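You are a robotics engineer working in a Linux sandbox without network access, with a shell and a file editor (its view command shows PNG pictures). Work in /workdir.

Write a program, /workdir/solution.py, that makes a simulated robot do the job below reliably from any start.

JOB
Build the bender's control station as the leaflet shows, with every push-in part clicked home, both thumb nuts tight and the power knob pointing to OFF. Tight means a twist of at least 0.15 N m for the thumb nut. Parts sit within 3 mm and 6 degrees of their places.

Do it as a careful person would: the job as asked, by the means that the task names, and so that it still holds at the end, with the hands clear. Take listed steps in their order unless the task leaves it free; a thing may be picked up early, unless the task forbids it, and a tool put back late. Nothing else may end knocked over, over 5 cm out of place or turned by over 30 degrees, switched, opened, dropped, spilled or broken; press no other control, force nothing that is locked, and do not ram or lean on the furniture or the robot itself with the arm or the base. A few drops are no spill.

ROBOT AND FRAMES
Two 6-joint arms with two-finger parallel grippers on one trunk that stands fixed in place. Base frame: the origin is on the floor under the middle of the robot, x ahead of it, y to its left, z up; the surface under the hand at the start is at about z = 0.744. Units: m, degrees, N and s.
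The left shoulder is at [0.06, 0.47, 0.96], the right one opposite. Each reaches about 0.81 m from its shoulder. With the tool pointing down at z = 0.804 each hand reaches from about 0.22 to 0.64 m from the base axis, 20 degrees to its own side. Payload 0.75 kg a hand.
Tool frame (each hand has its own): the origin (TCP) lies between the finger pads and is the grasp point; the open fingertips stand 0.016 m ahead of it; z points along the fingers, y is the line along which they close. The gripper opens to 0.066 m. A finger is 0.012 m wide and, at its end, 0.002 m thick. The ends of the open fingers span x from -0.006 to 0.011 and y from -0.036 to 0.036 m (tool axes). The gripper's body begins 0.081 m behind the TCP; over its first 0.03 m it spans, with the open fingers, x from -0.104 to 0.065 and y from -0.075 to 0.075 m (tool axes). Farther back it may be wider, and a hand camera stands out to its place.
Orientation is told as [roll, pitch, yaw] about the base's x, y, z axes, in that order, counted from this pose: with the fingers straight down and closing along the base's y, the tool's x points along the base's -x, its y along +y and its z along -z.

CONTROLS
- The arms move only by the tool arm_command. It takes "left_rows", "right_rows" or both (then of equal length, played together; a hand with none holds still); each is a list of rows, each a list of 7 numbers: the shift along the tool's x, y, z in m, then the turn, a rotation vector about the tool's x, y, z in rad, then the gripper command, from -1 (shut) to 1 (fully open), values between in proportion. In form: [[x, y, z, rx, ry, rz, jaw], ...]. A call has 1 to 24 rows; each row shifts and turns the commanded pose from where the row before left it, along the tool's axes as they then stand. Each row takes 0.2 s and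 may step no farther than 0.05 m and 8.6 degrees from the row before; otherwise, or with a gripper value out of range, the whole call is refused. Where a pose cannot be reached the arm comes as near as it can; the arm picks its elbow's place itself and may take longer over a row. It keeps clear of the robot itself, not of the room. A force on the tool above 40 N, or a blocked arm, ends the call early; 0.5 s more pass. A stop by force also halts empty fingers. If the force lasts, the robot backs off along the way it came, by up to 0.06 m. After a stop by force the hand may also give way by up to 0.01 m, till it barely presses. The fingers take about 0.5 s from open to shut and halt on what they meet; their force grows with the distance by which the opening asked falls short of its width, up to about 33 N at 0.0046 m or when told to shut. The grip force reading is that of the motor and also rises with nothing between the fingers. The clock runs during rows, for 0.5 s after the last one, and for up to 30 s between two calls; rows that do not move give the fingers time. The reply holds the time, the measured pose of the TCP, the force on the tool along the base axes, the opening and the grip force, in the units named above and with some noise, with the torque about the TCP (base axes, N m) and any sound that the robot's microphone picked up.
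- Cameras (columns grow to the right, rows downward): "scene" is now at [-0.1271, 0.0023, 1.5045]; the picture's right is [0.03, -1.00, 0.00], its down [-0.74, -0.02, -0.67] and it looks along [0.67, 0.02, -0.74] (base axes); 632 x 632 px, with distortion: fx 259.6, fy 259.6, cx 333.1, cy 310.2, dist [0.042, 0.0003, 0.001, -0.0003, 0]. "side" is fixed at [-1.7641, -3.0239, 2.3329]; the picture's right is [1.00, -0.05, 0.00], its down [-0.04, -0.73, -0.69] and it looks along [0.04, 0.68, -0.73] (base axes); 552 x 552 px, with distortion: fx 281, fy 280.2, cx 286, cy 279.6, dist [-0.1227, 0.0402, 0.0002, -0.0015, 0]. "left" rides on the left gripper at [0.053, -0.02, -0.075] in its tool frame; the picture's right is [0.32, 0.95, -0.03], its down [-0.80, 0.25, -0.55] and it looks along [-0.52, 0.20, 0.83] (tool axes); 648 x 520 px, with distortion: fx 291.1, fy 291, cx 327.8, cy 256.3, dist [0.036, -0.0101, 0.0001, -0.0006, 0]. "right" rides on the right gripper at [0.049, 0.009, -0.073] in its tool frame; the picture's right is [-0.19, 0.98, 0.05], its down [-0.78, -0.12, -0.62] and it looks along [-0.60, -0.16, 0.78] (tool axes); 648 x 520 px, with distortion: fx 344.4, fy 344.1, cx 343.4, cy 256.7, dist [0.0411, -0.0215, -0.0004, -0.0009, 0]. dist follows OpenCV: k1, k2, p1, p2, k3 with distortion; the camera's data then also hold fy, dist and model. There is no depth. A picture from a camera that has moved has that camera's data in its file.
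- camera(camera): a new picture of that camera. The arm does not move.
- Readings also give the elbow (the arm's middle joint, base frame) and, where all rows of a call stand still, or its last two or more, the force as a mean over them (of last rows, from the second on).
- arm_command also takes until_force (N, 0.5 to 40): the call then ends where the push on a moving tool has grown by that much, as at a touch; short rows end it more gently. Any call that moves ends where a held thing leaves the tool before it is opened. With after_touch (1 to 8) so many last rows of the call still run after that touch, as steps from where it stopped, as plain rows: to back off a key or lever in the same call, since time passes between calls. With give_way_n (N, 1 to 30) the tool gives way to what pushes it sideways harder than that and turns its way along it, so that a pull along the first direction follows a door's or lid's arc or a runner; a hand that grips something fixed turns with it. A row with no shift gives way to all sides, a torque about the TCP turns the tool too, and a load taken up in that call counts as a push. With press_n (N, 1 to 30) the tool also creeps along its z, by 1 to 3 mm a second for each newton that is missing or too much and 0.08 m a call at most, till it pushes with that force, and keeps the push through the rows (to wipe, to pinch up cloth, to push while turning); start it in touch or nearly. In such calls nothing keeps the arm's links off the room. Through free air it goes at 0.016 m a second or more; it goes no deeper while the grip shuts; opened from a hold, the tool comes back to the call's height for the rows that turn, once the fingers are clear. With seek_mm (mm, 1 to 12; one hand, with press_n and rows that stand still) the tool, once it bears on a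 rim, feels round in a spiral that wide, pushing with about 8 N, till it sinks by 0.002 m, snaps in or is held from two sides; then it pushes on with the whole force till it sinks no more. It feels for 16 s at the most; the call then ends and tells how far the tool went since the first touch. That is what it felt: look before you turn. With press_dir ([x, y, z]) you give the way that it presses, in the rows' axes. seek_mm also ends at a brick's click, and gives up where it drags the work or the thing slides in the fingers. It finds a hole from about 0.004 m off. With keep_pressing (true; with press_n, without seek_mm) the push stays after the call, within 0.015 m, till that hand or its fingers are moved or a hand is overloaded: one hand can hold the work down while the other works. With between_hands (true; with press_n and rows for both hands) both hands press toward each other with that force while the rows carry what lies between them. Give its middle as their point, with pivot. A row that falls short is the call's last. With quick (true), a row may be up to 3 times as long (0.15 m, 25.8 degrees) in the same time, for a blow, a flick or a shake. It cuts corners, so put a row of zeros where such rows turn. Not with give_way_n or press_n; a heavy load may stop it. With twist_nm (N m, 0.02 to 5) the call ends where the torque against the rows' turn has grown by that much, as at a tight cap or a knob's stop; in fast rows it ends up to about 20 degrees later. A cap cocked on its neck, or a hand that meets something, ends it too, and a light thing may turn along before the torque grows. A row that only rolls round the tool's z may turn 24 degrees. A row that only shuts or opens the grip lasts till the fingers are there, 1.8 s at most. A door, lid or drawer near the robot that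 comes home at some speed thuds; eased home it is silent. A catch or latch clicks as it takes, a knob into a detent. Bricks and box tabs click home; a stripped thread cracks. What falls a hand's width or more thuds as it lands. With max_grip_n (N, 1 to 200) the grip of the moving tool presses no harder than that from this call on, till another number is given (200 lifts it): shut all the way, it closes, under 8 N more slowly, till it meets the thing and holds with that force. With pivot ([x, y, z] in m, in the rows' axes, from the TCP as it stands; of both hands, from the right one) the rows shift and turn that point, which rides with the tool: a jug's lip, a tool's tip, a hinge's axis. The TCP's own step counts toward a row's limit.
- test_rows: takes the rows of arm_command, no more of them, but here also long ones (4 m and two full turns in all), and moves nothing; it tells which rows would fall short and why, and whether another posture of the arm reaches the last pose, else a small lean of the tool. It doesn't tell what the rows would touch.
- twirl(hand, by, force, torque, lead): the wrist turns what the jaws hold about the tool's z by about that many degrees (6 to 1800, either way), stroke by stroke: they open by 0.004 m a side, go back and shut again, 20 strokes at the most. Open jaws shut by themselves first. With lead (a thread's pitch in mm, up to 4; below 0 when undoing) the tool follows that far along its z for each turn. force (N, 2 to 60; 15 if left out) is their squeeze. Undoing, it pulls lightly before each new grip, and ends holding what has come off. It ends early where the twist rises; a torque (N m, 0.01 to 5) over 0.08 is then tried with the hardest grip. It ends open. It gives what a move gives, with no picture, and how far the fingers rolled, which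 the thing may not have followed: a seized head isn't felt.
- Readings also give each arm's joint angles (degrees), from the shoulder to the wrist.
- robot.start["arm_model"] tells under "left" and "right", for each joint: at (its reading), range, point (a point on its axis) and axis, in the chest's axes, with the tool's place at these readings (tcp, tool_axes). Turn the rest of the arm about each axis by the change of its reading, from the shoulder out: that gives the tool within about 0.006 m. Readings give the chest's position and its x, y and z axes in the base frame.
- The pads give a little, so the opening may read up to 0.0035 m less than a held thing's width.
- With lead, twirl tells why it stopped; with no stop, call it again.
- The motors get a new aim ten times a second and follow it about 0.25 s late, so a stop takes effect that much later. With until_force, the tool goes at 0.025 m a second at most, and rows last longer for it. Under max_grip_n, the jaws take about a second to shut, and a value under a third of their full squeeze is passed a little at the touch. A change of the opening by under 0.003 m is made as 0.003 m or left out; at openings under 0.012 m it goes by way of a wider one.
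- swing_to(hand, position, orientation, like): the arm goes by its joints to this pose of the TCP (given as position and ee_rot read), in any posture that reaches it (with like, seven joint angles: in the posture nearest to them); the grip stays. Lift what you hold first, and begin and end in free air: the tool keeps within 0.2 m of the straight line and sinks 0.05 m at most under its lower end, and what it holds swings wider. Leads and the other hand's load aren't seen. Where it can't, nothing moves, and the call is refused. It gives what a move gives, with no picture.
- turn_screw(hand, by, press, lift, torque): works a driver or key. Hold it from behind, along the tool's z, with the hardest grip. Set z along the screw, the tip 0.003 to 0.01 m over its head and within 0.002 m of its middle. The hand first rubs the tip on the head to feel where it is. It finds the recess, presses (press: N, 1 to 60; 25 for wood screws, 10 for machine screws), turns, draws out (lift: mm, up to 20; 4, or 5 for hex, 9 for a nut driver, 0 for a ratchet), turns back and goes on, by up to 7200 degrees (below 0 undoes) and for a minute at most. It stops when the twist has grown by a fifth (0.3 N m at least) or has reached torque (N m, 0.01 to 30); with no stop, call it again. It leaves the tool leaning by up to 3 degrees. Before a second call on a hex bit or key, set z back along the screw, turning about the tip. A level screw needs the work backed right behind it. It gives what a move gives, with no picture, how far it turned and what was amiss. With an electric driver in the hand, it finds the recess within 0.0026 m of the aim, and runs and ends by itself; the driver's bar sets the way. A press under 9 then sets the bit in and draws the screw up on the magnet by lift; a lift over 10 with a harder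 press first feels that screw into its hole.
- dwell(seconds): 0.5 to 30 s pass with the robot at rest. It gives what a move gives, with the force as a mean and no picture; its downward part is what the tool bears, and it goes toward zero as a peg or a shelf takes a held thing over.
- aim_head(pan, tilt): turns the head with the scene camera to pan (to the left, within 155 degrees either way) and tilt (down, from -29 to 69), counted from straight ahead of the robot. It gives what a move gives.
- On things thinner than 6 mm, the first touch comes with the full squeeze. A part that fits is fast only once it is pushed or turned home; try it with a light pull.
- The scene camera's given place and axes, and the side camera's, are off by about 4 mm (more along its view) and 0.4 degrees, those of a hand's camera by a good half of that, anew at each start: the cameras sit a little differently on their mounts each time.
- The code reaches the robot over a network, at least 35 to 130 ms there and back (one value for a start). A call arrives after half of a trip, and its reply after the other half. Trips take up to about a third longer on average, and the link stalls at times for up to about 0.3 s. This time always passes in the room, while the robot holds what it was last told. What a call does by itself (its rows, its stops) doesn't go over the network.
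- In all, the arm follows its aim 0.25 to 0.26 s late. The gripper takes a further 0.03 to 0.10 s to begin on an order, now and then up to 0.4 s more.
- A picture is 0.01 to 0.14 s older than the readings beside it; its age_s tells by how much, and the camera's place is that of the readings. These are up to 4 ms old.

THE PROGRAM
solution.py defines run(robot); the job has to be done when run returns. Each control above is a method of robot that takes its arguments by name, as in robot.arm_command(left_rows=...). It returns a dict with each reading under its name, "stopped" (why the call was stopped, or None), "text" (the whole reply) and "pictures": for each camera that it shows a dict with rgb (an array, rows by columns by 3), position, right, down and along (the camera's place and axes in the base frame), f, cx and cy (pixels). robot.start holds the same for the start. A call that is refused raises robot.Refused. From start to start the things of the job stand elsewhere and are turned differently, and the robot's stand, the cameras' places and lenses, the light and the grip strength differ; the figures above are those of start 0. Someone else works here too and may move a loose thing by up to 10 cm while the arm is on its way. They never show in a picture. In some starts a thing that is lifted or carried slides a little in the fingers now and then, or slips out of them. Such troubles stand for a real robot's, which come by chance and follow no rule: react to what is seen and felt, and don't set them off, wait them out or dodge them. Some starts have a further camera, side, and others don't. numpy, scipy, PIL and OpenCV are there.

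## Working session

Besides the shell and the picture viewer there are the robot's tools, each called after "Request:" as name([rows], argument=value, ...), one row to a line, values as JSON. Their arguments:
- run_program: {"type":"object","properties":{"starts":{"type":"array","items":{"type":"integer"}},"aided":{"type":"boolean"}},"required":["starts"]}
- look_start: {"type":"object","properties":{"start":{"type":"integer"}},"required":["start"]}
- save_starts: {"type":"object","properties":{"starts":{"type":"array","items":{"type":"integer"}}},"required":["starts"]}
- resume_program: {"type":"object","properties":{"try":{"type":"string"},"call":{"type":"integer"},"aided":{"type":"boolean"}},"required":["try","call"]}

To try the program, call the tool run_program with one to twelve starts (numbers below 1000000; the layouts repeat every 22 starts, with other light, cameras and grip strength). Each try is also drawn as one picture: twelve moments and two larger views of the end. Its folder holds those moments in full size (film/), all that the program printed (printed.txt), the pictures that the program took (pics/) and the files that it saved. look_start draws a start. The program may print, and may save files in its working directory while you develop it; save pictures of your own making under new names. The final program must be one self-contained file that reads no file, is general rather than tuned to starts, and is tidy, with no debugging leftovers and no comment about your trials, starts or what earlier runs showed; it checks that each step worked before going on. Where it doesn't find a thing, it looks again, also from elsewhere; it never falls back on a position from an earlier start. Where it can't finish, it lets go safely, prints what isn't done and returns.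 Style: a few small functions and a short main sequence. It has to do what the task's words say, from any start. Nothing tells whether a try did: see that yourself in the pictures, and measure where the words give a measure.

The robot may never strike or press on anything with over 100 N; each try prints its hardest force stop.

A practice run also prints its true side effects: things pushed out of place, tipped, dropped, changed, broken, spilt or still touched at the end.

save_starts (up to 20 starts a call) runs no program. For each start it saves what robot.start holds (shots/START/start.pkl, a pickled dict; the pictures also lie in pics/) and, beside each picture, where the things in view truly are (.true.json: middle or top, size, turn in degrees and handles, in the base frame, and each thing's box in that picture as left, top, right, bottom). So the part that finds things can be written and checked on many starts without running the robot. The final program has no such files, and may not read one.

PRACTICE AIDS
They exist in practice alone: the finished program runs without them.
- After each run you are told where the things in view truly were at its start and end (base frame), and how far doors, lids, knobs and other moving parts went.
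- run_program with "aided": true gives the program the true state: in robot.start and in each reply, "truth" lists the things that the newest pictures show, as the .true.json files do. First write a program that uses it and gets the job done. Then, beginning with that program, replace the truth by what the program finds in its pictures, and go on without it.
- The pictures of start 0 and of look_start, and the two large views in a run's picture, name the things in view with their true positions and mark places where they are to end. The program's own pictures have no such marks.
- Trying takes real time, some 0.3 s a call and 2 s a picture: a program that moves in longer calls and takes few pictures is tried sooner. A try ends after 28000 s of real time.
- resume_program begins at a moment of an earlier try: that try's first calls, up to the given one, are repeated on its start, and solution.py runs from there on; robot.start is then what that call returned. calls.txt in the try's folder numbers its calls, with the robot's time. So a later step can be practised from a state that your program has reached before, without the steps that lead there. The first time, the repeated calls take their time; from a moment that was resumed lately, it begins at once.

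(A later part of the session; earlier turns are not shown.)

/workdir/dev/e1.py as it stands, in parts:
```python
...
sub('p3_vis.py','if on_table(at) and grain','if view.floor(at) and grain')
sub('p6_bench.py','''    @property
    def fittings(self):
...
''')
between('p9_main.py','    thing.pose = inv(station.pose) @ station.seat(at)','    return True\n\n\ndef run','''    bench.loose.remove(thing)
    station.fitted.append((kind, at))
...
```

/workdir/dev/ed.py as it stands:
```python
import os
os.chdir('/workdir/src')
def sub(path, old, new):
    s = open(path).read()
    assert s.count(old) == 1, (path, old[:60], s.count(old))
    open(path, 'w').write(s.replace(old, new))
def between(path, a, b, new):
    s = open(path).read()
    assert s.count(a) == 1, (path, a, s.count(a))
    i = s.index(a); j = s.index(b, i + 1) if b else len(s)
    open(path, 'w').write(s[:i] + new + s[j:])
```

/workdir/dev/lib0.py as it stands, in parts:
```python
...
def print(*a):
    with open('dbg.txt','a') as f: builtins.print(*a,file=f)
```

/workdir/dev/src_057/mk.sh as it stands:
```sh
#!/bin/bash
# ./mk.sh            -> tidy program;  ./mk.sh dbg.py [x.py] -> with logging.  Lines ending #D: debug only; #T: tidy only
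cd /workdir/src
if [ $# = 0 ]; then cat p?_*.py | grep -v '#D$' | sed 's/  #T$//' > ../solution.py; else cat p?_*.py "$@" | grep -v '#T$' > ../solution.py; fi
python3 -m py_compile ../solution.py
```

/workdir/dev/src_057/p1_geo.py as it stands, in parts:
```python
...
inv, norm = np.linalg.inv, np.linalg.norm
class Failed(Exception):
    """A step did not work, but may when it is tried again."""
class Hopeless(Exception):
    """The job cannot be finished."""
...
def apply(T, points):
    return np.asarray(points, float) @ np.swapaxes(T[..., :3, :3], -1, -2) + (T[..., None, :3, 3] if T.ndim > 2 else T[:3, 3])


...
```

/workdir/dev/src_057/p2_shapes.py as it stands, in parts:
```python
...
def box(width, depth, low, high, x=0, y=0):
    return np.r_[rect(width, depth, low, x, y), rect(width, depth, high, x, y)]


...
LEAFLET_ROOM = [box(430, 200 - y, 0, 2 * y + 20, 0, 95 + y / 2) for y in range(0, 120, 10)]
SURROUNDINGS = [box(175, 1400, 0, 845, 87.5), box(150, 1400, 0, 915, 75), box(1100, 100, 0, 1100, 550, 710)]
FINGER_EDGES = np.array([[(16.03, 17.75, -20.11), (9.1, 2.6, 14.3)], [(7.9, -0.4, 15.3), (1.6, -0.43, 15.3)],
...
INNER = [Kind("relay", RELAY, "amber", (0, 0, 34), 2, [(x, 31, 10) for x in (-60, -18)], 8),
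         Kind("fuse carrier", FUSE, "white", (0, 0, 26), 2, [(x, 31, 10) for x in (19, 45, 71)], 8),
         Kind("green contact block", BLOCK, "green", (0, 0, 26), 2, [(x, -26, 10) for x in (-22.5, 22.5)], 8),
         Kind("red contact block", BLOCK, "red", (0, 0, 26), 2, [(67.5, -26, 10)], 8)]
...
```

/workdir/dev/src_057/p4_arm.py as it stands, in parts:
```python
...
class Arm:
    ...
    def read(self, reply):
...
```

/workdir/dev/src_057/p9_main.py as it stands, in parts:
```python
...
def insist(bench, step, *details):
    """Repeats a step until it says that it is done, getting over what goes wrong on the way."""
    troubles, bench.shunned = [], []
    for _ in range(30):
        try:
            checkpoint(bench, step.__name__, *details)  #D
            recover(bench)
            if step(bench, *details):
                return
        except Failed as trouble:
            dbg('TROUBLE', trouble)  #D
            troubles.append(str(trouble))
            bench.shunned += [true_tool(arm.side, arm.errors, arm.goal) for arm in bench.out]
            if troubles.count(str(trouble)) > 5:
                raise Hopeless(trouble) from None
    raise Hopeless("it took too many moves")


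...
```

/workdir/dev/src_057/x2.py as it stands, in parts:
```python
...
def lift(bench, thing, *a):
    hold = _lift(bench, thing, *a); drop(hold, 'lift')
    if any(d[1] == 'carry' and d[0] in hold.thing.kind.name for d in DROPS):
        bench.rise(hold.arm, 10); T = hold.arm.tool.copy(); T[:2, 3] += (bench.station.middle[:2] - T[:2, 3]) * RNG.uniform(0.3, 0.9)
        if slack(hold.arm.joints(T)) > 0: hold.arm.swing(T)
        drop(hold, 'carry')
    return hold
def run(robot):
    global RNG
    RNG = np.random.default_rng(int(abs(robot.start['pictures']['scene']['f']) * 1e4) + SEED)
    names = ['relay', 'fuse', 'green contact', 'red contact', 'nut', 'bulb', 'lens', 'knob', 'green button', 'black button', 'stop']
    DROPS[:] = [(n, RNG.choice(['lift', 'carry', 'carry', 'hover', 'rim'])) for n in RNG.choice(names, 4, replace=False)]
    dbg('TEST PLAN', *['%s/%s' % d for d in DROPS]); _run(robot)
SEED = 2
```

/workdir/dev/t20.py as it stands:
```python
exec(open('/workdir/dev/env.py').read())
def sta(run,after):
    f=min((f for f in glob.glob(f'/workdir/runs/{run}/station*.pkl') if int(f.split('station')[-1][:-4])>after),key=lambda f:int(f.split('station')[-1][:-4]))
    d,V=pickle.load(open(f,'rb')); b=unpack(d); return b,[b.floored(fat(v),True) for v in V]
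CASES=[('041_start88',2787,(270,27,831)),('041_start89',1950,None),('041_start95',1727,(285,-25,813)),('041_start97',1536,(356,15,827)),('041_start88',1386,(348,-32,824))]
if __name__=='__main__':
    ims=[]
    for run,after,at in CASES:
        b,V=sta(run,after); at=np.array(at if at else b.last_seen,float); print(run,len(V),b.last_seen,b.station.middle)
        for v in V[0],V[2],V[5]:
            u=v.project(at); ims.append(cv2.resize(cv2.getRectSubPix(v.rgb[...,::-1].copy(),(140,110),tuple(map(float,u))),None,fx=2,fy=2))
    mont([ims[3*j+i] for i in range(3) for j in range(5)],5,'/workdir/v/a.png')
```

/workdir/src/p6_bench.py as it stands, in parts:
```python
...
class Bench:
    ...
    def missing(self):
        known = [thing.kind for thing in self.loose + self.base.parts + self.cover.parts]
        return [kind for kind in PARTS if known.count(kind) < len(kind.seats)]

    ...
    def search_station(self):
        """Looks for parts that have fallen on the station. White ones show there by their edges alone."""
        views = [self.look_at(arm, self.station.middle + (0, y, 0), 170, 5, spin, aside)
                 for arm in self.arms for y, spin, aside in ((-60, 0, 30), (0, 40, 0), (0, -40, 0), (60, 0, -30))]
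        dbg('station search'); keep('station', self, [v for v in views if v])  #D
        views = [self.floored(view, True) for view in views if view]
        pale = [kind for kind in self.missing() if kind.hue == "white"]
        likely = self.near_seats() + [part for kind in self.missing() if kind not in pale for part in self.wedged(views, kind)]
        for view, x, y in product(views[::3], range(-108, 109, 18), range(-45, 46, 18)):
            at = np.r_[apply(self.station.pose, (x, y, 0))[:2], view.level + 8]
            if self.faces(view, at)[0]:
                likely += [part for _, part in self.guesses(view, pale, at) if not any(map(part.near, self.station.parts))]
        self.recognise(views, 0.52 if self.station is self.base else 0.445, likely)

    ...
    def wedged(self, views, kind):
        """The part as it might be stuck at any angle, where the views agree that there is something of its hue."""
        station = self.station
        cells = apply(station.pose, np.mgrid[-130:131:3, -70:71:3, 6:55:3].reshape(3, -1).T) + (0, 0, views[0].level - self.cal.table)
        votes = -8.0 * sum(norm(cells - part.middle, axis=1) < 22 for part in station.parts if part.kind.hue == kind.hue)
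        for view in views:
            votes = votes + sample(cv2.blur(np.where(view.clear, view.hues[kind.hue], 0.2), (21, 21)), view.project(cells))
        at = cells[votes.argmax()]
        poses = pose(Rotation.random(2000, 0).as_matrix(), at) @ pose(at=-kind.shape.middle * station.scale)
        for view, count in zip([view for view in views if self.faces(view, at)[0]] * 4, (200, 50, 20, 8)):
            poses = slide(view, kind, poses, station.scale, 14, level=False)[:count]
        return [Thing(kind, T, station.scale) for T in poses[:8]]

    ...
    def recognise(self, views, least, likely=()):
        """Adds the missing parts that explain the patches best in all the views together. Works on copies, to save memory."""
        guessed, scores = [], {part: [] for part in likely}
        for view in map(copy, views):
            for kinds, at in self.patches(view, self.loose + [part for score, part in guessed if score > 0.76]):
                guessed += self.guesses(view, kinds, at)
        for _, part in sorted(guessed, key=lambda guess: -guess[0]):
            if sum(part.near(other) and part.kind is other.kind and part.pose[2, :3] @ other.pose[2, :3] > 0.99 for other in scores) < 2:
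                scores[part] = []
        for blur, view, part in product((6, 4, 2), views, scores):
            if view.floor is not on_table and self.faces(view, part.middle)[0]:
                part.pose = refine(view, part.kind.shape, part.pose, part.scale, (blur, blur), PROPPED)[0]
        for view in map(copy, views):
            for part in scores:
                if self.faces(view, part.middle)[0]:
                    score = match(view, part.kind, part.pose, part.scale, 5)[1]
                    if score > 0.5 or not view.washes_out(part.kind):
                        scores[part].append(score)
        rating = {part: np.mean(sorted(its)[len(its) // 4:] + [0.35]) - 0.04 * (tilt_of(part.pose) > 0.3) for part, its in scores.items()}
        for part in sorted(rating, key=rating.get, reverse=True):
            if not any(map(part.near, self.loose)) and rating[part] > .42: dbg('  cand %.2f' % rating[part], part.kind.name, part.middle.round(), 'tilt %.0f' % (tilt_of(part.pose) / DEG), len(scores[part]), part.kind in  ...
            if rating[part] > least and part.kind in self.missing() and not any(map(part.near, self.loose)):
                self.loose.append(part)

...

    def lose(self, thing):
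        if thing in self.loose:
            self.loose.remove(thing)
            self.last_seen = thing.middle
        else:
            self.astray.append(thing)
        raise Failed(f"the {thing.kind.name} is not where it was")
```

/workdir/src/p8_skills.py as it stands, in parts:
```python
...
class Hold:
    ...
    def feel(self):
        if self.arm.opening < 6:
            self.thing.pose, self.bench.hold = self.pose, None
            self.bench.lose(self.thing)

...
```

```bash
cd /workdir/dev; cat > e.py <<'E'
from ed import *
sub('p6_bench.py','''        station = self.station
        cells = apply(station.pose, np.mgrid[-130:131:3, -70:71:3, 6:55:3].reshape(3, -1).T) + (0, 0, views[0].level - self.cal.table)
''','''        station, low = self.station, 66 if self.station is self.cover else 18
        cells = apply(station.pose, np.mgrid[-120:121:3, -60:61:3, low:low + 45:3].reshape(3, -1).T * station.scale)
''')
sub('p6_bench.py','''    def lose(self, thing):''','''    def lose(self, thing, how="is not where it was"):''')
sub('p6_bench.py','''raise Failed(f"the {thing.kind.name} is not where it was")''','''raise Failed(f"the {thing.kind.name} {how}")''')
sub('p8_skills.py','''self.bench.lose(self.thing)''','''self.bench.lose(self.thing, "has slipped out of the fingers")''')
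sub('p9_main.py','''                raise Hopeless(trouble) from None
''','''                raise Hopeless(trouble) from None
            print(f"Trying again, as {trouble}.")
''')
sub('p2_shapes.py','''box(1100, 100, 0, 1100, 550, 710)]''','''box(1100, 100, 0, 1100, 550, 710)]  # the robot's stand, the wall''')
E
python3 e.py; (timeout 570 python3 t21.py 0 > /tmp/a0 2>&1 &  timeout 570 python3 t21.py 1 > /tmp/a1 2>&1; wait); cat /tmp/a0 /tmp/a1 | sed 's/array//g' | cut -c1-190
```

```text
cap in seat 8s ('0.68', 'green button cap', ([297.,  24., 824.]), 'tilt 1')
bulb 322,-71,820 17s ('0.49', 'pilot bulb', ([321., -69., 820.]), 'tilt 91')
fuse 349,4,763 42s ('0.62', 'fuse carrier', ([349.,   4., 763.]), 'tilt 79') ('0.49', 'fuse carrier', ([298., -32., 762.]), 'tilt 39')
knob 270,27,831 41s ('0.58', 'power knob', ([270.,  26., 834.]), 'tilt 95')
blk 285,-25,815 13s ('0.65', 'black button cap', ([285., -25., 816.]), 'tilt 35')
bulb 348,-32,824 14s ('0.54', 'pilot bulb', ([349., -32., 823.]), 'tilt 3')
stop 294,-71,828 8s ('0.69', 'stop button cap', ([293., -71., 832.]), 'tilt 19')
bulb 348,72,810 15s ('0.61', 'pilot bulb', ([347.,  72., 810.]), 'tilt 4') ('0.46', 'pilot bulb', ([336.,   1., 806.]), 'tilt 11')
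relay 343,26,780 12s ('0.74', 'relay', ([342.,  22., 783.]), 'tilt 0') ('0.45', 'relay', ([326., -21., 782.]), 'tilt 12')
none 9s
bulb 309,-29 18s ('0.45', 'pilot bulb', ([309., -27., 819.]), 'tilt 88') ('0.44', 'pilot bulb', ([344., -32., 818.]), 'tilt 77')
bulb 322,-71,820 16s ('0.48', 'pilot bulb', ([321., -69., 820.]), 'tilt 90')
none 29s
blk 309,-30,829 12s ('0.62', 'black button cap', ([307., -30., 828.]), 'tilt 26')
lens 353,18,827 6s ('0.72', 'lamp lens', ([352.,  17., 829.]), 'tilt 1')
nut 343,76,819 8s ('0.75', 'thumb nut', ([346.,  74., 819.]), 'tilt 1')
g 294,-5,761 13s ('0.59', 'green contact block', ([293.,  -0., 762.]), 'tilt 84')
g 305,0,771 12s ('0.56', 'green contact block', ([304.,  -1., 773.]), 'tilt 93')
none 12s ('0.44', 'green contact block', ([314.,  23., 762.]), 'tilt 16') ('0.44', 'green contact block', ([315.,  22., 749.]), 'tilt 10')
none 38s ('0.49', 'fuse carrier', ([351., -77., 772.]), 'tilt 8') ('0.48', 'fuse carrier', ([ 300., -104.,  770.]), 'tilt 53')
```

```bash
cd /workdir/dev; cat > e.py <<'E'
from ed import *
sub('p6_bench.py','''            if rating[part] > least and part.kind in self.missing() and not any(map(part.near, self.loose)):
''','''            if rating[part] > least and part.kind in self.missing() and not any(map(part.near, self.loose + twins)):
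''')
sub('p6_bench.py','''            if not any(map(part.near, self.loose)) and rating[part] > .42''','''            twins = [other for other in self.station.parts if other.kind.hue == part.kind.hue]
            if not any(map(part.near, self.loose + twins)) and rating[part] > .42''')
E
python3 e.py; cat > t67.py <<'E'
__name__='x'; exec(open('/workdir/dev/t20.py').read())
import copy as _c; copy=_c.copy
keep=lambda *a:0
C=[('053_start116',1900),('046_start116',1608),('046_start112',1600),('041_start88',1386),('041_start95',1438),('041_start97',1536),('041_start91',1062),('046_start126',525),('057_start148',500),('041_start93',683),('041_start90',414),('041_start88',493)]
for run,after in C[int(sys.argv[1])::2]:
    b,V=sta(run,after); was=[k.name for k in b.missing()]; b.loose=[]; L=[]; dbg=lambda *a:len(a)>2 and L.append(a)
    likely=[p for k in b.missing() if k.hue!='white' and k.name not in was and (k in INNER)==(b.station is b.base) for p in b.wedged(V,k)]
    b.patches=lambda *a:[]; b.recognise(V,2,likely); seen={}
    for a in L: seen.setdefault(a[1],(a[0][7:],a[1],*apply(inv(b.station.pose),a[2]).round().tolist(),a[4]))
    print(run,b.station.kind.name,was,*seen.values(),flush=True)
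E
(timeout 570 python3 t67.py 0 > /tmp/a0 2>&1 &  timeout 570 python3 t67.py 1 > /tmp/a1 2>&1; wait); cat /tmp/a0 /tmp/a1 | cut -c1-300
```

```text
053_start116 cover ['pilot bulb'] ('0.42', 'black button cap', 1.0, 35.0, 53.0, 6)
046_start112 base ['pilot bulb', 'stop button cap']
041_start95 cover ['pilot bulb'] ('0.44', 'black button cap', -63.0, -22.0, 65.0, 7)
041_start91 cover ['thumb nut'] ('0.48', 'lamp lens', -67.0, 37.0, 70.0, 7) ('0.43', 'black button cap', -67.0, -23.0, 72.0, 6)
057_start148 base ['fuse carrier'] ('0.48', 'red contact block', 62.0, -25.0, 21.0, 8) ('0.48', 'green contact block', 20.0, -25.0, 17.0, 8)
041_start90 base ['relay'] ('0.44', 'red contact block', 73.0, -27.0, 17.0, 6)
046_start116 cover ['pilot bulb'] ('0.49', 'black button cap', -66.0, -21.0, 66.0, 6)
041_start88 cover ['pilot bulb'] ('0.44', 'black button cap', -63.0, -24.0, 69.0, 7)
041_start97 cover ['lamp lens'] ('0.50', 'black button cap', -63.0, -22.0, 65.0, 6)
046_start126 base ['fuse carrier'] ('0.48', 'red contact block', 63.0, -24.0, 17.0, 8) ('0.44', 'green contact block', -18.0, -24.0, 25.0, 8)
041_start93 base ['green contact block'] ('0.44', 'red contact block', 62.0, -25.0, 22.0, 8)
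041_start88 base ['fuse carrier'] ('0.47', 'green contact block', -23.0, -28.0, 17.0, 8)
```

```bash
cd /workdir/dev; cat > e.py <<'E'
from ed import *
sub('p6_bench.py','0.52 if self.station is self.base else 0.445','0.445 if pale and self.station is self.cover else 0.52')
sub('x2.py','SEED = 2','SEED = 3')
sub('x2.py',"['lift', 'carry', 'carry', 'hover', 'rim']","['carry', 'carry', 'hover', 'rim']")
sub('x2.py','RNG.uniform(0.3, 0.9)','RNG.uniform(0.6, 1.0)')
sub('x2.py','RNG.choice(names, 4,','RNG.choice(names, 3,')
E
python3 e.py; cd ../src; ./mk.sh dbg.py x2.py
```

```text
(no output)
```

Request:
run_program(starts=[161,162,163,164,165,166,167,168])

```text
start 161: the program ran to its end; ended at 3088 s after 1763 calls; force stops 0; side effects: none; picture: runs/058_start161/film.png
truly, at the start (base frame, m): control station base middle [0.473, -0.016, 0.77], turned -52.0 degrees; control station cover middle [0.613, 0.245, 0.768], turned -80.0 degrees; plug-in relay middle [0.284, -0.174, 0.755], turned -158.0 degrees; plug-in relay middle [0.346, -0.202, 0.755], turned -41.0 degrees; fuse carrier middle [0.317, -0.342, 0.75], turned -19.0 degrees; fuse carrier middle [0.432, -0.344, 0.75], turned -28.0 degrees; fuse carrier middle [0.564, -0.32, 0.75], turned -72.0 degrees; green contact block middle [0.597, -0.215, 0.752], turned -1.0 degrees; green contact block middle [0.545, -0.436, 0.752], turned 73.0 degrees; red contact block middle [0.54, -0.27, 0.752], turned -129.0 degrees; green button cap middle [0.396, -0.431, 0.745], turned -140.0 degrees; black button cap middle [0.485, -0.266, 0.745], turned -126.0 degrees; stop button cap middle [0.473, -0.202, 0.75], turned -123.0 degrees; power knob middle [0.664, -0.264, 0.749], turned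 -106.0 degrees; pilot bulb middle [0.485, 0.286, 0.744], turned -116.0 degrees; lamp lens middle [0.473, 0.328, 0.746], turned -131.0 degrees
truly, at the end (base frame, m): control station base middle [0.308, -0.001, 0.77], turned -83.0 degrees; control station cover middle [0.308, -0.001, 0.774], turned -83.0 degrees; plug-in relay middle [0.331, 0.061, 0.766], turned 96.0 degrees; plug-in relay middle [0.336, 0.02, 0.766], turned 97.0 degrees; fuse carrier middle [0.346, -0.065, 0.76], turned 97.0 degrees; fuse carrier middle [0.34, -0.015, 0.76], turned -83.0 degrees; fuse carrier middle [0.343, -0.04, 0.76], turned -83.0 degrees; green contact block middle [0.286, -0.026, 0.763], turned -83.0 degrees; green contact block middle [0.28, 0.018, 0.763], turned -82.0 degrees; red contact block middle [0.291, -0.069, 0.763], turned 97.0 degrees; green button cap middle [0.284, 0.018, 0.809], turned -28.0 degrees; black button cap middle [0.29, -0.025, 0.809], turned -149.0 degrees; stop button cap middle [0.295, -0.069, 0.814], turned -86.0 degrees; power knob middle [0.28, 0.062, 0.813], turned -83.0 degrees; pilot bulb middle [0.341, 0.003, 0.808], turned 70.0 degrees; lamp lens middle [0.341, 0.003, 0.813], turned -37.0 degrees
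Trying again, as the relay has slipped out of the fingers.
Trying again, as the left arm met something.
Trying again, as the relay has slipped out of the fingers.
Trying again, as the fuse carrier has slipped out of the fingers.
Trying again, as the base is not where it was.
Trying again, as the power knob has slipped out of the fingers.
The control station is built.

start 162: the program ran to its end; ended at 2652 s after 1544 calls; force stops 0; side effects: none; picture: runs/058_start162/film.png
truly, at the start (base frame, m): control station base middle [0.423, 0.071, 0.77], turned -107.0 degrees; control station cover middle [0.568, 0.329, 0.769], turned -79.0 degrees; plug-in relay middle [0.665, -0.159, 0.756], turned -87.0 degrees; plug-in relay middle [0.532, -0.164, 0.756], turned -151.0 degrees; fuse carrier middle [0.579, -0.077, 0.75], turned -100.0 degrees; fuse carrier middle [0.361, -0.143, 0.75], turned 105.0 degrees; fuse carrier middle [0.599, -0.14, 0.75], turned -36.0 degrees; green contact block middle [0.378, -0.077, 0.753], turned -110.0 degrees; green contact block middle [0.356, 0.426, 0.753], turned -85.0 degrees; red contact block middle [0.515, -0.277, 0.753], turned 145.0 degrees; green button cap middle [0.674, -0.316, 0.746], turned -102.0 degrees; black button cap middle [0.438, -0.298, 0.746], turned -103.0 degrees; stop button cap middle [0.672, -0.208, 0.75], turned -63.0 degrees; power knob middle [0.612, -0.207, 0.749], turned -99.0 degrees; pilot bulb middle [0.395, 0.351, 0.745], turned -82.0 degrees; lamp lens middle [0.382, -0.198, 0.746], turned -96.0 degrees
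truly, at the end (base frame, m): control station base middle [0.306, 0.03, 0.77], turned -92.0 degrees; control station cover middle [0.306, 0.029, 0.775], turned -92.0 degrees; green button cap middle [0.286, 0.052, 0.81], turned 46.0 degrees; black button cap middle [0.284, 0.008, 0.81], turned -29.0 degrees; stop button cap middle [0.283, -0.036, 0.815], turned -170.0 degrees; power knob middle [0.288, 0.096, 0.814], turned -92.0 degrees; lamp lens middle [0.34, 0.028, 0.814], turned 25.0 degrees; thumb nut middle [0.335, -0.069, 0.807], turned 76.0 degrees; thumb nut middle [0.341, 0.127, 0.807], turned -78.0 degrees
Trying again, as the thumb nut has slipped out of the fingers.
Trying again, as the pilot bulb is not where it was.
The control station is built.

start 163: the program ran to its end; ended at 2836 s after 1659 calls; force stops 0; side effects: none; picture: runs/058_start163/film.png
truly, at the start (base frame, m): control station base middle [0.561, 0.054, 0.783], turned -73.0 degrees; control station cover middle [0.645, 0.352, 0.782], turned -77.0 degrees; plug-in relay middle [0.609, -0.097, 0.768], turned -85.0 degrees; plug-in relay middle [0.488, -0.1, 0.768], turned 159.0 degrees; fuse carrier middle [0.336, -0.03, 0.763], turned 107.0 degrees; fuse carrier middle [0.681, -0.195, 0.763], turned -38.0 degrees; fuse carrier middle [0.527, -0.23, 0.763], turned -122.0 degrees; green contact block middle [0.52, -0.152, 0.766], turned 113.0 degrees; green contact block middle [0.559, -0.116, 0.766], turned -65.0 degrees; red contact block middle [0.404, -0.201, 0.766], turned -133.0 degrees; green button cap middle [0.43, 0.3, 0.758], turned -69.0 degrees; black button cap middle [0.477, -0.265, 0.758], turned -119.0 degrees; stop button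 cap middle [0.698, -0.352, 0.763], turned -85.0 degrees; power knob middle [0.6, -0.238, 0.762], turned -137.0 degrees; pilot bulb middle [0.394, 0.347, 0.757], turned -93.0 degrees; lamp lens middle [0.345, 0.116, 0.759], turned -90.0 degrees
truly, at the end (base frame, m): control station base middle [0.316, 0.033, 0.783], turned -83.0 degrees; control station cover middle [0.316, 0.033, 0.788], turned -83.0 degrees; green button cap middle [0.292, 0.052, 0.822], turned 70.0 degrees; black button cap middle [0.297, 0.009, 0.822], turned -81.0 degrees; stop button cap middle [0.303, -0.035, 0.827], turned 133.0 degrees; power knob middle [0.288, 0.096, 0.826], turned -83.0 degrees; lamp lens middle [0.349, 0.037, 0.826], turned -22.0 degrees; thumb nut middle [0.336, 0.134, 0.819], turned 123.0 degrees; thumb nut middle [0.359, -0.06, 0.819], turned 44.0 degrees
Trying again, as the relay has moved.
Trying again, as the relay is not where it was.
Trying again, as the thumb nut has slipped out of the fingers.
Trying again, as the stop button cap has slipped out of the fingers.
Trying again, as the stop button cap has moved.
The control station is built.

start 164: the program ran to its end; ended at 2950 s after 1721 calls; force stops 0; side effects: none; picture: runs/058_start164/film.png
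truly, at the start (base frame, m): control station base middle [0.493, 0.076, 0.78], turned -85.0 degrees; control station cover middle [0.64, 0.391, 0.779], turned -72.0 degrees; plug-in relay middle [0.376, -0.153, 0.765], turned 172.0 degrees; plug-in relay middle [0.344, -0.075, 0.765], turned 20.0 degrees; fuse carrier middle [0.371, 0.027, 0.76], turned -82.0 degrees; fuse carrier middle [0.537, -0.116, 0.76], turned -61.0 degrees; fuse carrier middle [0.631, -0.114, 0.76], turned -24.0 degrees; green contact block middle [0.61, -0.02, 0.763], turned -10.0 degrees; green contact block middle [0.574, -0.251, 0.763], turned 90.0 degrees; red contact block middle [0.455, -0.126, 0.763], turned -33.0 degrees; green button cap middle [0.426, -0.232, 0.756], turned -76.0 degrees; black button cap middle [0.534, -0.191, 0.756], turned -106.0 degrees; stop button cap middle [0.646, -0.213, 0.76], turned -104.0 degrees; power knob middle [0.657, -0.301, 0.759], turned -60.0 degrees; pilot bulb middle [0.447, 0.266, 0.755], turned -88.0 degrees; lamp lens middle [0.438, 0.351, 0.756], turned -86.0 degrees
truly, at the end (base frame, m): control station base middle [0.31, -0.029, 0.78], turned -88.0 degrees; control station cover middle [0.31, -0.03, 0.784], turned -88.0 degrees; green button cap middle [0.288, -0.009, 0.819], turned 76.0 degrees; black button cap middle [0.29, -0.052, 0.819], turned 31.0 degrees; stop button cap middle [0.291, -0.095, 0.823], turned -170.0 degrees; power knob middle [0.288, 0.034, 0.822], turned -87.0 degrees; lamp lens middle [0.342, -0.029, 0.822], turned 65.0 degrees; thumb nut middle [0.337, 0.067, 0.815], turned 3.0 degrees; thumb nut middle [0.343, -0.124, 0.815], turned 74.0 degrees
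Trying again, as the fuse carrier has slipped out of the fingers.
Trying again, as the relay is not where it was.
Trying again, as the red contact block has slipped out of the fingers.
Trying again, as the stop button cap has slipped out of the fingers.
The control station is built.

start 165: the program ran to its end; ended at 3313 s after 1913 calls; force stops 0; side effects: none; picture: runs/058_start165/film.png
truly, at the start (base frame, m): control station base middle [0.512, 0.067, 0.784], turned -71.0 degrees; control station cover middle [0.556, 0.345, 0.783], turned -103.0 degrees; plug-in relay middle [0.53, -0.239, 0.77], turned -162.0 degrees; plug-in relay middle [0.39, -0.078, 0.77], turned -5.0 degrees; fuse carrier middle [0.629, -0.178, 0.764], turned 157.0 degrees; fuse carrier middle [0.439, 0.358, 0.764], turned 167.0 degrees; fuse carrier middle [0.557, -0.115, 0.764], turned 53.0 degrees; green contact block middle [0.514, -0.149, 0.767], turned 107.0 degrees; green contact block middle [0.57, -0.174, 0.767], turned 101.0 degrees; red contact block middle [0.39, -0.177, 0.767], turned -77.0 degrees; green button cap middle [0.547, -0.359, 0.76], turned -112.0 degrees; black button cap middle [0.352, 0.421, 0.76], turned -75.0 degrees; stop button cap middle [0.614, -0.336, 0.764], turned -105.0 degrees; power knob middle [0.489, -0.263, 0.764], turned -138.0 degrees; pilot bulb middle [0.506, -0.11, 0.759], turned -56.0 degrees; lamp lens middle [0.384, 0.271, 0.761], turned -42.0 degrees
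truly, at the end (base frame, m): control station base middle [0.304, -0.004, 0.784], turned -89.0 degrees; control station cover middle [0.304, -0.004, 0.788], turned -89.0 degrees; green button cap middle [0.284, 0.016, 0.821], turned 176.0 degrees; black button cap middle [0.284, -0.026, 0.821], turned -62.0 degrees; stop button cap middle [0.285, -0.067, 0.826], turned 61.0 degrees; power knob middle [0.284, 0.058, 0.825], turned -90.0 degrees; lamp lens middle [0.336, -0.004, 0.825], turned -43.0 degrees; thumb nut middle [0.332, 0.09, 0.818], turned 134.0 degrees; thumb nut middle [0.336, -0.096, 0.818], turned 64.0 degrees
Trying again, as the right arm met something.
Trying again, as the red contact block has slipped out of the fingers.
Trying again, as the cover has slipped out of the fingers.
Trying again, as the cover is not where it was.
Trying again, as the cover is not where it was.
Trying again, as the cover has moved.
Trying again, as the thumb nut has slipped out of the fingers.
Trying again, as the pilot bulb has moved.
Trying again, as the pilot bulb is not where it was.
Trying again, as the power knob is not where it was.
Trying again, as the power knob has slipped out of the fingers.
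Trying again, as the green button cap has slipped out of the fingers.
The control station is built.

start 166: the program ran to its end; ended at 2716 s after 1593 calls; force stops 0; side effects: none; picture: runs/058_start166/film.png
truly, at the start (base frame, m): control station base middle [0.528, 0.019, 0.787], turned -62.0 degrees; control station cover middle [0.622, 0.376, 0.786], turned -88.0 degrees; plug-in relay middle [0.68, -0.095, 0.771], turned -67.0 degrees; plug-in relay middle [0.668, -0.179, 0.771], turned -84.0 degrees; fuse carrier middle [0.542, -0.221, 0.766], turned 112.0 degrees; fuse carrier middle [0.484, -0.164, 0.766], turned -46.0 degrees; fuse carrier middle [0.526, 0.326, 0.766], turned -167.0 degrees; green contact block middle [0.467, 0.416, 0.769], turned 123.0 degrees; green contact block middle [0.624, -0.225, 0.769], turned -116.0 degrees; red contact block middle [0.618, -0.178, 0.769], turned 49.0 degrees; green button cap middle [0.486, -0.254, 0.761], turned -83.0 degrees; black button cap middle [0.35, -0.273, 0.761], turned -113.0 degrees; stop button cap middle [0.373, -0.148, 0.766], turned -45.0 degrees; power knob middle [0.568, -0.157, 0.765], turned -101.0 degrees; pilot bulb middle [0.732, -0.32, 0.76], turned -111.0 degrees; lamp lens middle [0.615, -0.265, 0.762], turned -76.0 degrees
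truly, at the end (base frame, m): control station base middle [0.32, 0.029, 0.787], turned -82.0 degrees; control station cover middle [0.32, 0.029, 0.792], turned -82.0 degrees; green button cap middle [0.294, 0.048, 0.829], turned -134.0 degrees; black button cap middle [0.301, 0.003, 0.829], turned 47.0 degrees; stop button cap middle [0.307, -0.043, 0.834], turned 22.0 degrees; power knob middle [0.289, 0.095, 0.833], turned -81.0 degrees; lamp lens middle [0.355, 0.034, 0.833], turned -85.0 degrees; thumb nut middle [0.338, 0.136, 0.825], turned -68.0 degrees; thumb nut middle [0.368, -0.068, 0.825], turned 121.0 degrees
Trying again, as the relay has slipped out of the fingers.
Trying again, as the green contact block has slipped out of the fingers.
Trying again, as the thumb nut has slipped out of the fingers.
The control station is built.

start 167: the program ran to its end; ended at 2910 s after 1750 calls; force stops 0; side effects: none; picture: runs/058_start167/film.png
truly, at the start (base frame, m): control station base middle [0.559, -0.007, 0.769], turned -88.0 degrees; control station cover middle [0.61, 0.307, 0.768], turned -98.0 degrees; plug-in relay middle [0.454, -0.46, 0.755], turned 159.0 degrees; plug-in relay middle [0.351, -0.267, 0.755], turned -166.0 degrees; fuse carrier middle [0.455, -0.319, 0.749], turned 83.0 degrees; fuse carrier middle [0.488, -0.258, 0.749], turned -50.0 degrees; fuse carrier middle [0.47, 0.299, 0.749], turned 156.0 degrees; green contact block middle [0.608, -0.272, 0.752], turned 88.0 degrees; green contact block middle [0.622, -0.223, 0.752], turned -8.0 degrees; red contact block middle [0.641, -0.343, 0.752], turned -41.0 degrees; green button cap middle [0.339, -0.421, 0.745], turned -129.0 degrees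; black button cap middle [0.489, -0.157, 0.745], turned -97.0 degrees; stop button cap middle [0.542, -0.231, 0.749], turned -103.0 degrees; power knob middle [0.361, -0.102, 0.748], turned -97.0 degrees; pilot bulb middle [0.363, -0.354, 0.744], turned -83.0 degrees; lamp lens middle [0.425, 0.313, 0.746], turned -88.0 degrees
truly, at the end (base frame, m): control station base middle [0.31, 0.003, 0.769], turned -88.0 degrees; control station cover middle [0.31, 0.002, 0.774], turned -88.0 degrees; green button cap middle [0.288, 0.023, 0.808], turned 13.0 degrees; black button cap middle [0.29, -0.02, 0.808], turned 85.0 degrees; stop button cap middle [0.292, -0.063, 0.812], turned 23.0 degrees; power knob middle [0.288, 0.066, 0.811], turned -88.0 degrees; lamp lens middle [0.343, 0.004, 0.811], turned -146.0 degrees; thumb nut middle [0.345, -0.091, 0.804], turned -74.0 degrees; thumb nut middle [0.337, 0.099, 0.804], turned -68.0 degrees
Trying again, as the relay has slipped out of the fingers.
Trying again, as the green contact block has slipped out of the fingers.
Trying again, as the green button cap has slipped out of the fingers.
The control station is built.

start 168: the program ran to its end; ended at 3120 s after 1776 calls; force stops 0; side effects: none; picture: runs/058_start168/film.png
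truly, at the start (base frame, m): control station base middle [0.533, -0.057, 0.776], turned -81.0 degrees; control station cover middle [0.608, 0.261, 0.775], turned -89.0 degrees; plug-in relay middle [0.664, -0.228, 0.76], turned -42.0 degrees; plug-in relay middle [0.616, -0.304, 0.76], turned -64.0 degrees; fuse carrier middle [0.626, -0.391, 0.754], turned 32.0 degrees; fuse carrier middle [0.533, -0.344, 0.754], turned -81.0 degrees; fuse carrier middle [0.609, -0.243, 0.754], turned -29.0 degrees; green contact block middle [0.523, -0.298, 0.757], turned -88.0 degrees; green contact block middle [0.34, -0.382, 0.757], turned 64.0 degrees; red contact block middle [0.379, -0.269, 0.757], turned 89.0 degrees; green button cap middle [0.423, -0.313, 0.749], turned -51.0 degrees; black button cap middle [0.379, 0.056, 0.749], turned -72.0 degrees; stop button cap middle [0.717, -0.312, 0.754], turned -128.0 degrees; power knob middle [0.562, -0.406, 0.753], turned -101.0 degrees; pilot bulb middle [0.451, -0.412, 0.748], turned -67.0 degrees; lamp lens middle [0.425, 0.18, 0.75], turned -66.0 degrees
truly, at the end (base frame, m): control station base middle [0.312, 0.001, 0.776], turned -81.0 degrees; control station cover middle [0.312, 0.001, 0.781], turned -81.0 degrees; green button cap middle [0.285, 0.021, 0.82], turned 137.0 degrees; black button cap middle [0.292, -0.026, 0.82], turned 70.0 degrees; stop button cap middle [0.3, -0.074, 0.825], turned 106.0 degrees; power knob middle [0.279, 0.069, 0.824], turned -81.0 degrees; lamp lens middle [0.348, 0.007, 0.824], turned 117.0 degrees; thumb nut middle [0.329, 0.112, 0.816], turned -54.0 degrees; thumb nut middle [0.362, -0.1, 0.816], turned 71.0 degrees
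Trying again, as the fuse carrier has slipped out of the fingers.
Trying again, as the pilot bulb has slipped out of the fingers.
Trying again, as the lamp lens has slipped out of the fingers.
The control station is built.
```

```bash
cd /workdir/runs; rm -rf */pics; for r in 058_*; do echo -n "$r snaps $(grep -c 'heard.*snap' $r/dbg.txt) test $(grep -c 'TEST DROP' $r/dbg.txt) real $(grep -c 'held thing left' $r/dbg.txt); "; done; echo; grep -B3 "met something" 058_start161/dbg.txt 058_start165/dbg.txt | cut -c21-160; grep -B7 -A26 "cover has slipped" 058_start165/dbg.txt | grep -v "measure" | cut -c1-140;  grep -B4 "base is not" 058_start161/dbg.txt | cut -c1-140
```

```text
058_start161 snaps 14 test 3 real 1; 058_start162 snaps 14 test 3 real 0; 058_start163 snaps 14 test 3 real 0; 058_start164 snaps 14 test 3 real 0; 058_start165 snaps 14 test 3 real 2; 058_start166 snaps 14 test 3 real 0; 058_start167 snaps 14 test 3 real 0; 058_start168 snaps 14 test 3 real 0; 
-[492]  held relay 0.80 0.81  [-0.58 -0.04  0.44] [-0.63 -0.01  0.03 -0.1  -0.14  0.33] 20.3
-[499]    >> heard: thud
-[499]    >> stopped in row 5 (left hand): the held thing left the tool; the commanded pose is now the measured one
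:[499] TROUBLE the left arm met something

-[678]  lifted red contact block [ 0.7 -0.8 -3.4]
-[679]  held red contact block 0.74 0.75  [-0.45  0.05  0.01] [-0.46  0.    0.13  0.06  0.18 -0.01] 25.0
-[683]    >> stopped in row 6 (right hand): the held thing left the tool; the commanded pose is now the measured one
:[683] TROUBLE the right arm met something
[813]  lifted cover [ 2.2 -0.4 -5.2]
[814]  held cover 0.71 0.79  [-0.65  0.26  0.12] [-0.59  0.34 -0.39 -0.27 -0.41  0.03] 26.4
[819]  held cover 0.29 0.77 SLID [0.04 0.21 0.36] [-2.46 -0.8   2.83  0.48 -2.35 -0.22] 26.4
[822]   land 0 [-0.56 -0.27] 4.6 -> [ 0.13 -0.59] sunk 2.6 -3.5 0.6 [-1.4  1.7  0.3]
[824]  held cover 0.54 0.79 SLID [-0.22 -0.05 -0.31] [-1.91 -0.02  0.17  0.06 -1.71  0.13] 26.4
[824]   cover [ 0.93 -1.61  6.11 -1.33 -1.   -0.1 ] [-4.8  9.3 12.7]
[829] TROUBLE the cover has slipped out of the fingers
[829] ===== fit cover (0, 0, 5.5) cpu 228
[853] LIFT cover [310.  -2. 783.] left lean 0 [  65.   46.   62.    0.   72. -146.]
[860]  check cover 0.40 [-2.43  4.51  2.26  0.54 -0.05 -0.19]
[860] TROUBLE the cover is not where it was
[860] ===== fit cover (0, 0, 5.5) cpu 236
[881] LIFT cover [311.  -3. 783.] left lean 0 [  65.   46.   62.    1.   73. -146.]
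[888]  check cover 0.41 [-2.14  4.89  1.68  0.48 -0.06 -0.01]
[888] TROUBLE the cover is not where it was
[888] ===== fit cover (0, 0, 5.5) cpu 245
[770]  lifted fuse carrier [-1.  -0.6 -3.5]
[771]  held fuse carrier 0.74 0.79  [-0.3  -0.11  0.14] [ 0.07 -0.03 -1.01 -0.02 -0.33  0.16] 26.0
[776]  held fuse carrier 0.76 0.80  [ 0.02 -0.04  0.02] [ 0.34 -0.   -0.87 -0.01 -0.35  0.  ] 26.0
[776]  check base 0.47 [-1.7   0.18  0.25 -0.17  0.14 -0.84]
[776] TROUBLE the base is not where it was
```

```bash
cd /workdir/runs; awk -F'[][]' '$2>=822 && $2<=985' 058_start165/dbg.txt | cut -c1-125 | sed 's/ scale.*//;s/measure cover//' | awk 'NR>3' | head -48; cd 058_start165; python3 -c "
import cv2,numpy as np,glob
F=[f for f in sorted(glob.glob('d0*.jpg')) if 819<=int(f[1:5])<=940]; print(F)
I=[cv2.resize(cv2.imread(f),None,fx=.5,fy=.5,interpolation=cv2.INTER_AREA) for f in F[:6]]
cv2.imwrite('/tmp/m.png',np.vstack([np.hstack(I[:3]),np.hstack(I[3:])]))"
```

```text
[829]    >> stopped in row 3 (left hand): the held thing left the tool; the commanded pose is now the measured one
[829] TROUBLE the cover has slipped out of the fingers
[829] ===== fit cover (0, 0, 5.5) cpu 228
[836]   left (230, 0, 0, 0) score 0.82 [  1.24  -2.   -11.51  -2.36  -1.23  -1.01]
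[839]   left (220, 5, 70, 20) score 0.78 [-0.15 -0.04 11.06 -1.83 -1.12 -0.27]
[842]   left (220, 5, -70, -20) score 0.83 [-0.16  0.06 11.06 -1.78 -1.16  0.01]
[847]   right (230, 0, 0, 0) score 0.85 [-0.51 -0.06 11.72 -1.77 -1.09 -0.09]
[850]   right (220, 5, 70, 20) score 0.81 [-0.31  0.03 11.46 -1.77 -1.24 -0.06]
[853]   right (220, 5, -70, -20) score 0.84 [-0.21 -0.11 11.57 -1.78 -1.14 -0.09]
[853] LIFT cover [310.  -2. 783.] left lean 0 [  65.   46.   62.    0.   72. -146.]
[860]  check cover 0.40 [-2.43  4.51  2.26  0.54 -0.05 -0.19]
[860] TROUBLE the cover is not where it was
[860] ===== fit cover (0, 0, 5.5) cpu 236
[864]   left (230, 0, 0, 0) score 0.81 [-0.01 -0.48 11.26 -1.83 -1.17 -0.08]
[867]   left (220, 5, 70, 20) score 0.78 [-0.26  0.06 10.81 -1.76 -1.15 -0.23]
[870]   left (220, 5, -70, -20) score 0.83 [-0.36  0.04 10.25 -1.68 -1.26  0.01]
[875]   right (230, 0, 0, 0) score 0.85 [-0.4  -0.42 11.53 -1.75 -1.08 -0.14]
[878]   right (220, 5, 70, 20) score 0.80 [-0.25 -0.22 11.33 -1.69 -1.21 -0.13]
[881]   right (220, 5, -70, -20) score 0.84 [-0.09 -0.74 11.04 -1.84 -1.13 -0.13]
[881] LIFT cover [311.  -3. 783.] left lean 0 [  65.   46.   62.    1.   73. -146.]
[888]  check cover 0.41 [-2.14  4.89  1.68  0.48 -0.06 -0.01]
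[888] TROUBLE the cover is not where it was
[888] ===== fit cover (0, 0, 5.5) cpu 245
[892]   left (230, 0, 0, 0) score 0.81 [ 0.13  0.2   9.4  -1.55 -1.35 -0.01]
[895]   left (220, 5, 70, 20) score 0.77 [ 0.45 -0.06  7.34 -1.06 -1.62 -0.13]
[898]   left (220, 5, -70, -20) score 0.82 [ 0.86 -0.41  4.63 -1.24 -1.99  0.05]
[903]   right (230, 0, 0, 0) score 0.84 [ 1.04 -1.88 10.16 -1.63 -1.07 -0.33]
[906]   right (220, 5, 70, 20) score 0.80 [ 1.24 -1.41  7.34 -1.1  -1.6  -0.36]
[909]   right (220, 5, -70, -20) score 0.84 [ 0.37 -1.2   4.54 -1.65 -1.75 -0.36]
[909] LIFT cover [314.  -5. 788.] left lean 0 [  65.   46.   61.    2.   74. -147.]
[916]  check cover 0.65 [-2.26  5.04  0.91 -0.32 -0.9   0.26]
[916] TROUBLE the cover has moved
[916] ===== fit cover (0, 0, 5.5) cpu 253
[916] LIFT cover [312.   1. 789.] left lean 1 [  65.   44.   65.    1.   71. -146.]
[920]  check cover 0.71 [ 1.25 -1.54  1.03 -0.19 -0.67 -0.01]
[925]  grip [ 0.02  0.46  0.51 -0.08  0.18 -0.02] [0.8 0.  1.7]
[926]  gripped 26.4 of 27.0 [ 0.09 -0.04  0.71  0.02  0.08 -0.02] N 33.2
[927]  lifted cover [ 1.5  0.  -5.3]
[928]  held cover 0.64 0.70  [-0.79  0.37 -0.11] [-0.05  0.1  -0.57  0.35  0.74  0.04] 26.4
[933]  held cover 0.66 0.72  [ 0.01 -0.02  0.04] [ 0.74 -0.25 -0.45  0.36  0.69  0.16] 26.4
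[941]   land 4 [-0.38  0.1 ] 6.3 -> [ 1.69 -0.2 ] sunk 6.8 -6.5 -0.2 [-0.1  1.3 -0.4]
[943]  held cover 0.62 0.67  [-0.13 -0.15 -0.31] [ 0.37 -0.7  -0.4   0.68  0.47 -0.17] 26.4
[943]   cover [ 2.73  0.13 -0.02 -0.19 -0.4   0.75] [0.9 0.8 2.5]
[946] ===== fit thumb nut (-100, 32, 60) cpu 254
[950]   left (230, 0, 0, 0) score 0.82 [ 2.36 -2.79 -3.54  0.95 -0.17 -0.61]
[953]   left (220, 5, 70, 20) score 0.78 [ 0.95  0.16 -7.3   1.15 -0.55  0.1 ]
[956]   left (220, 5, -70, -20) score 0.82 [ 1.   -0.92 -5.95  0.41 -0.68  0.08]
[961]   right (230, 0, 0, 0) score 0.85 [-0.66 -0.61 -8.87  1.16 -0.34 -0.12]
['d0819_held.jpg', 'd0824_held.jpg', 'd0860_check.jpg', 'd0888_check.jpg', 'd0916_check.jpg', 'd0920_check.jpg', 'd0928_held.jpg', 'd0933_held.jpg']
```

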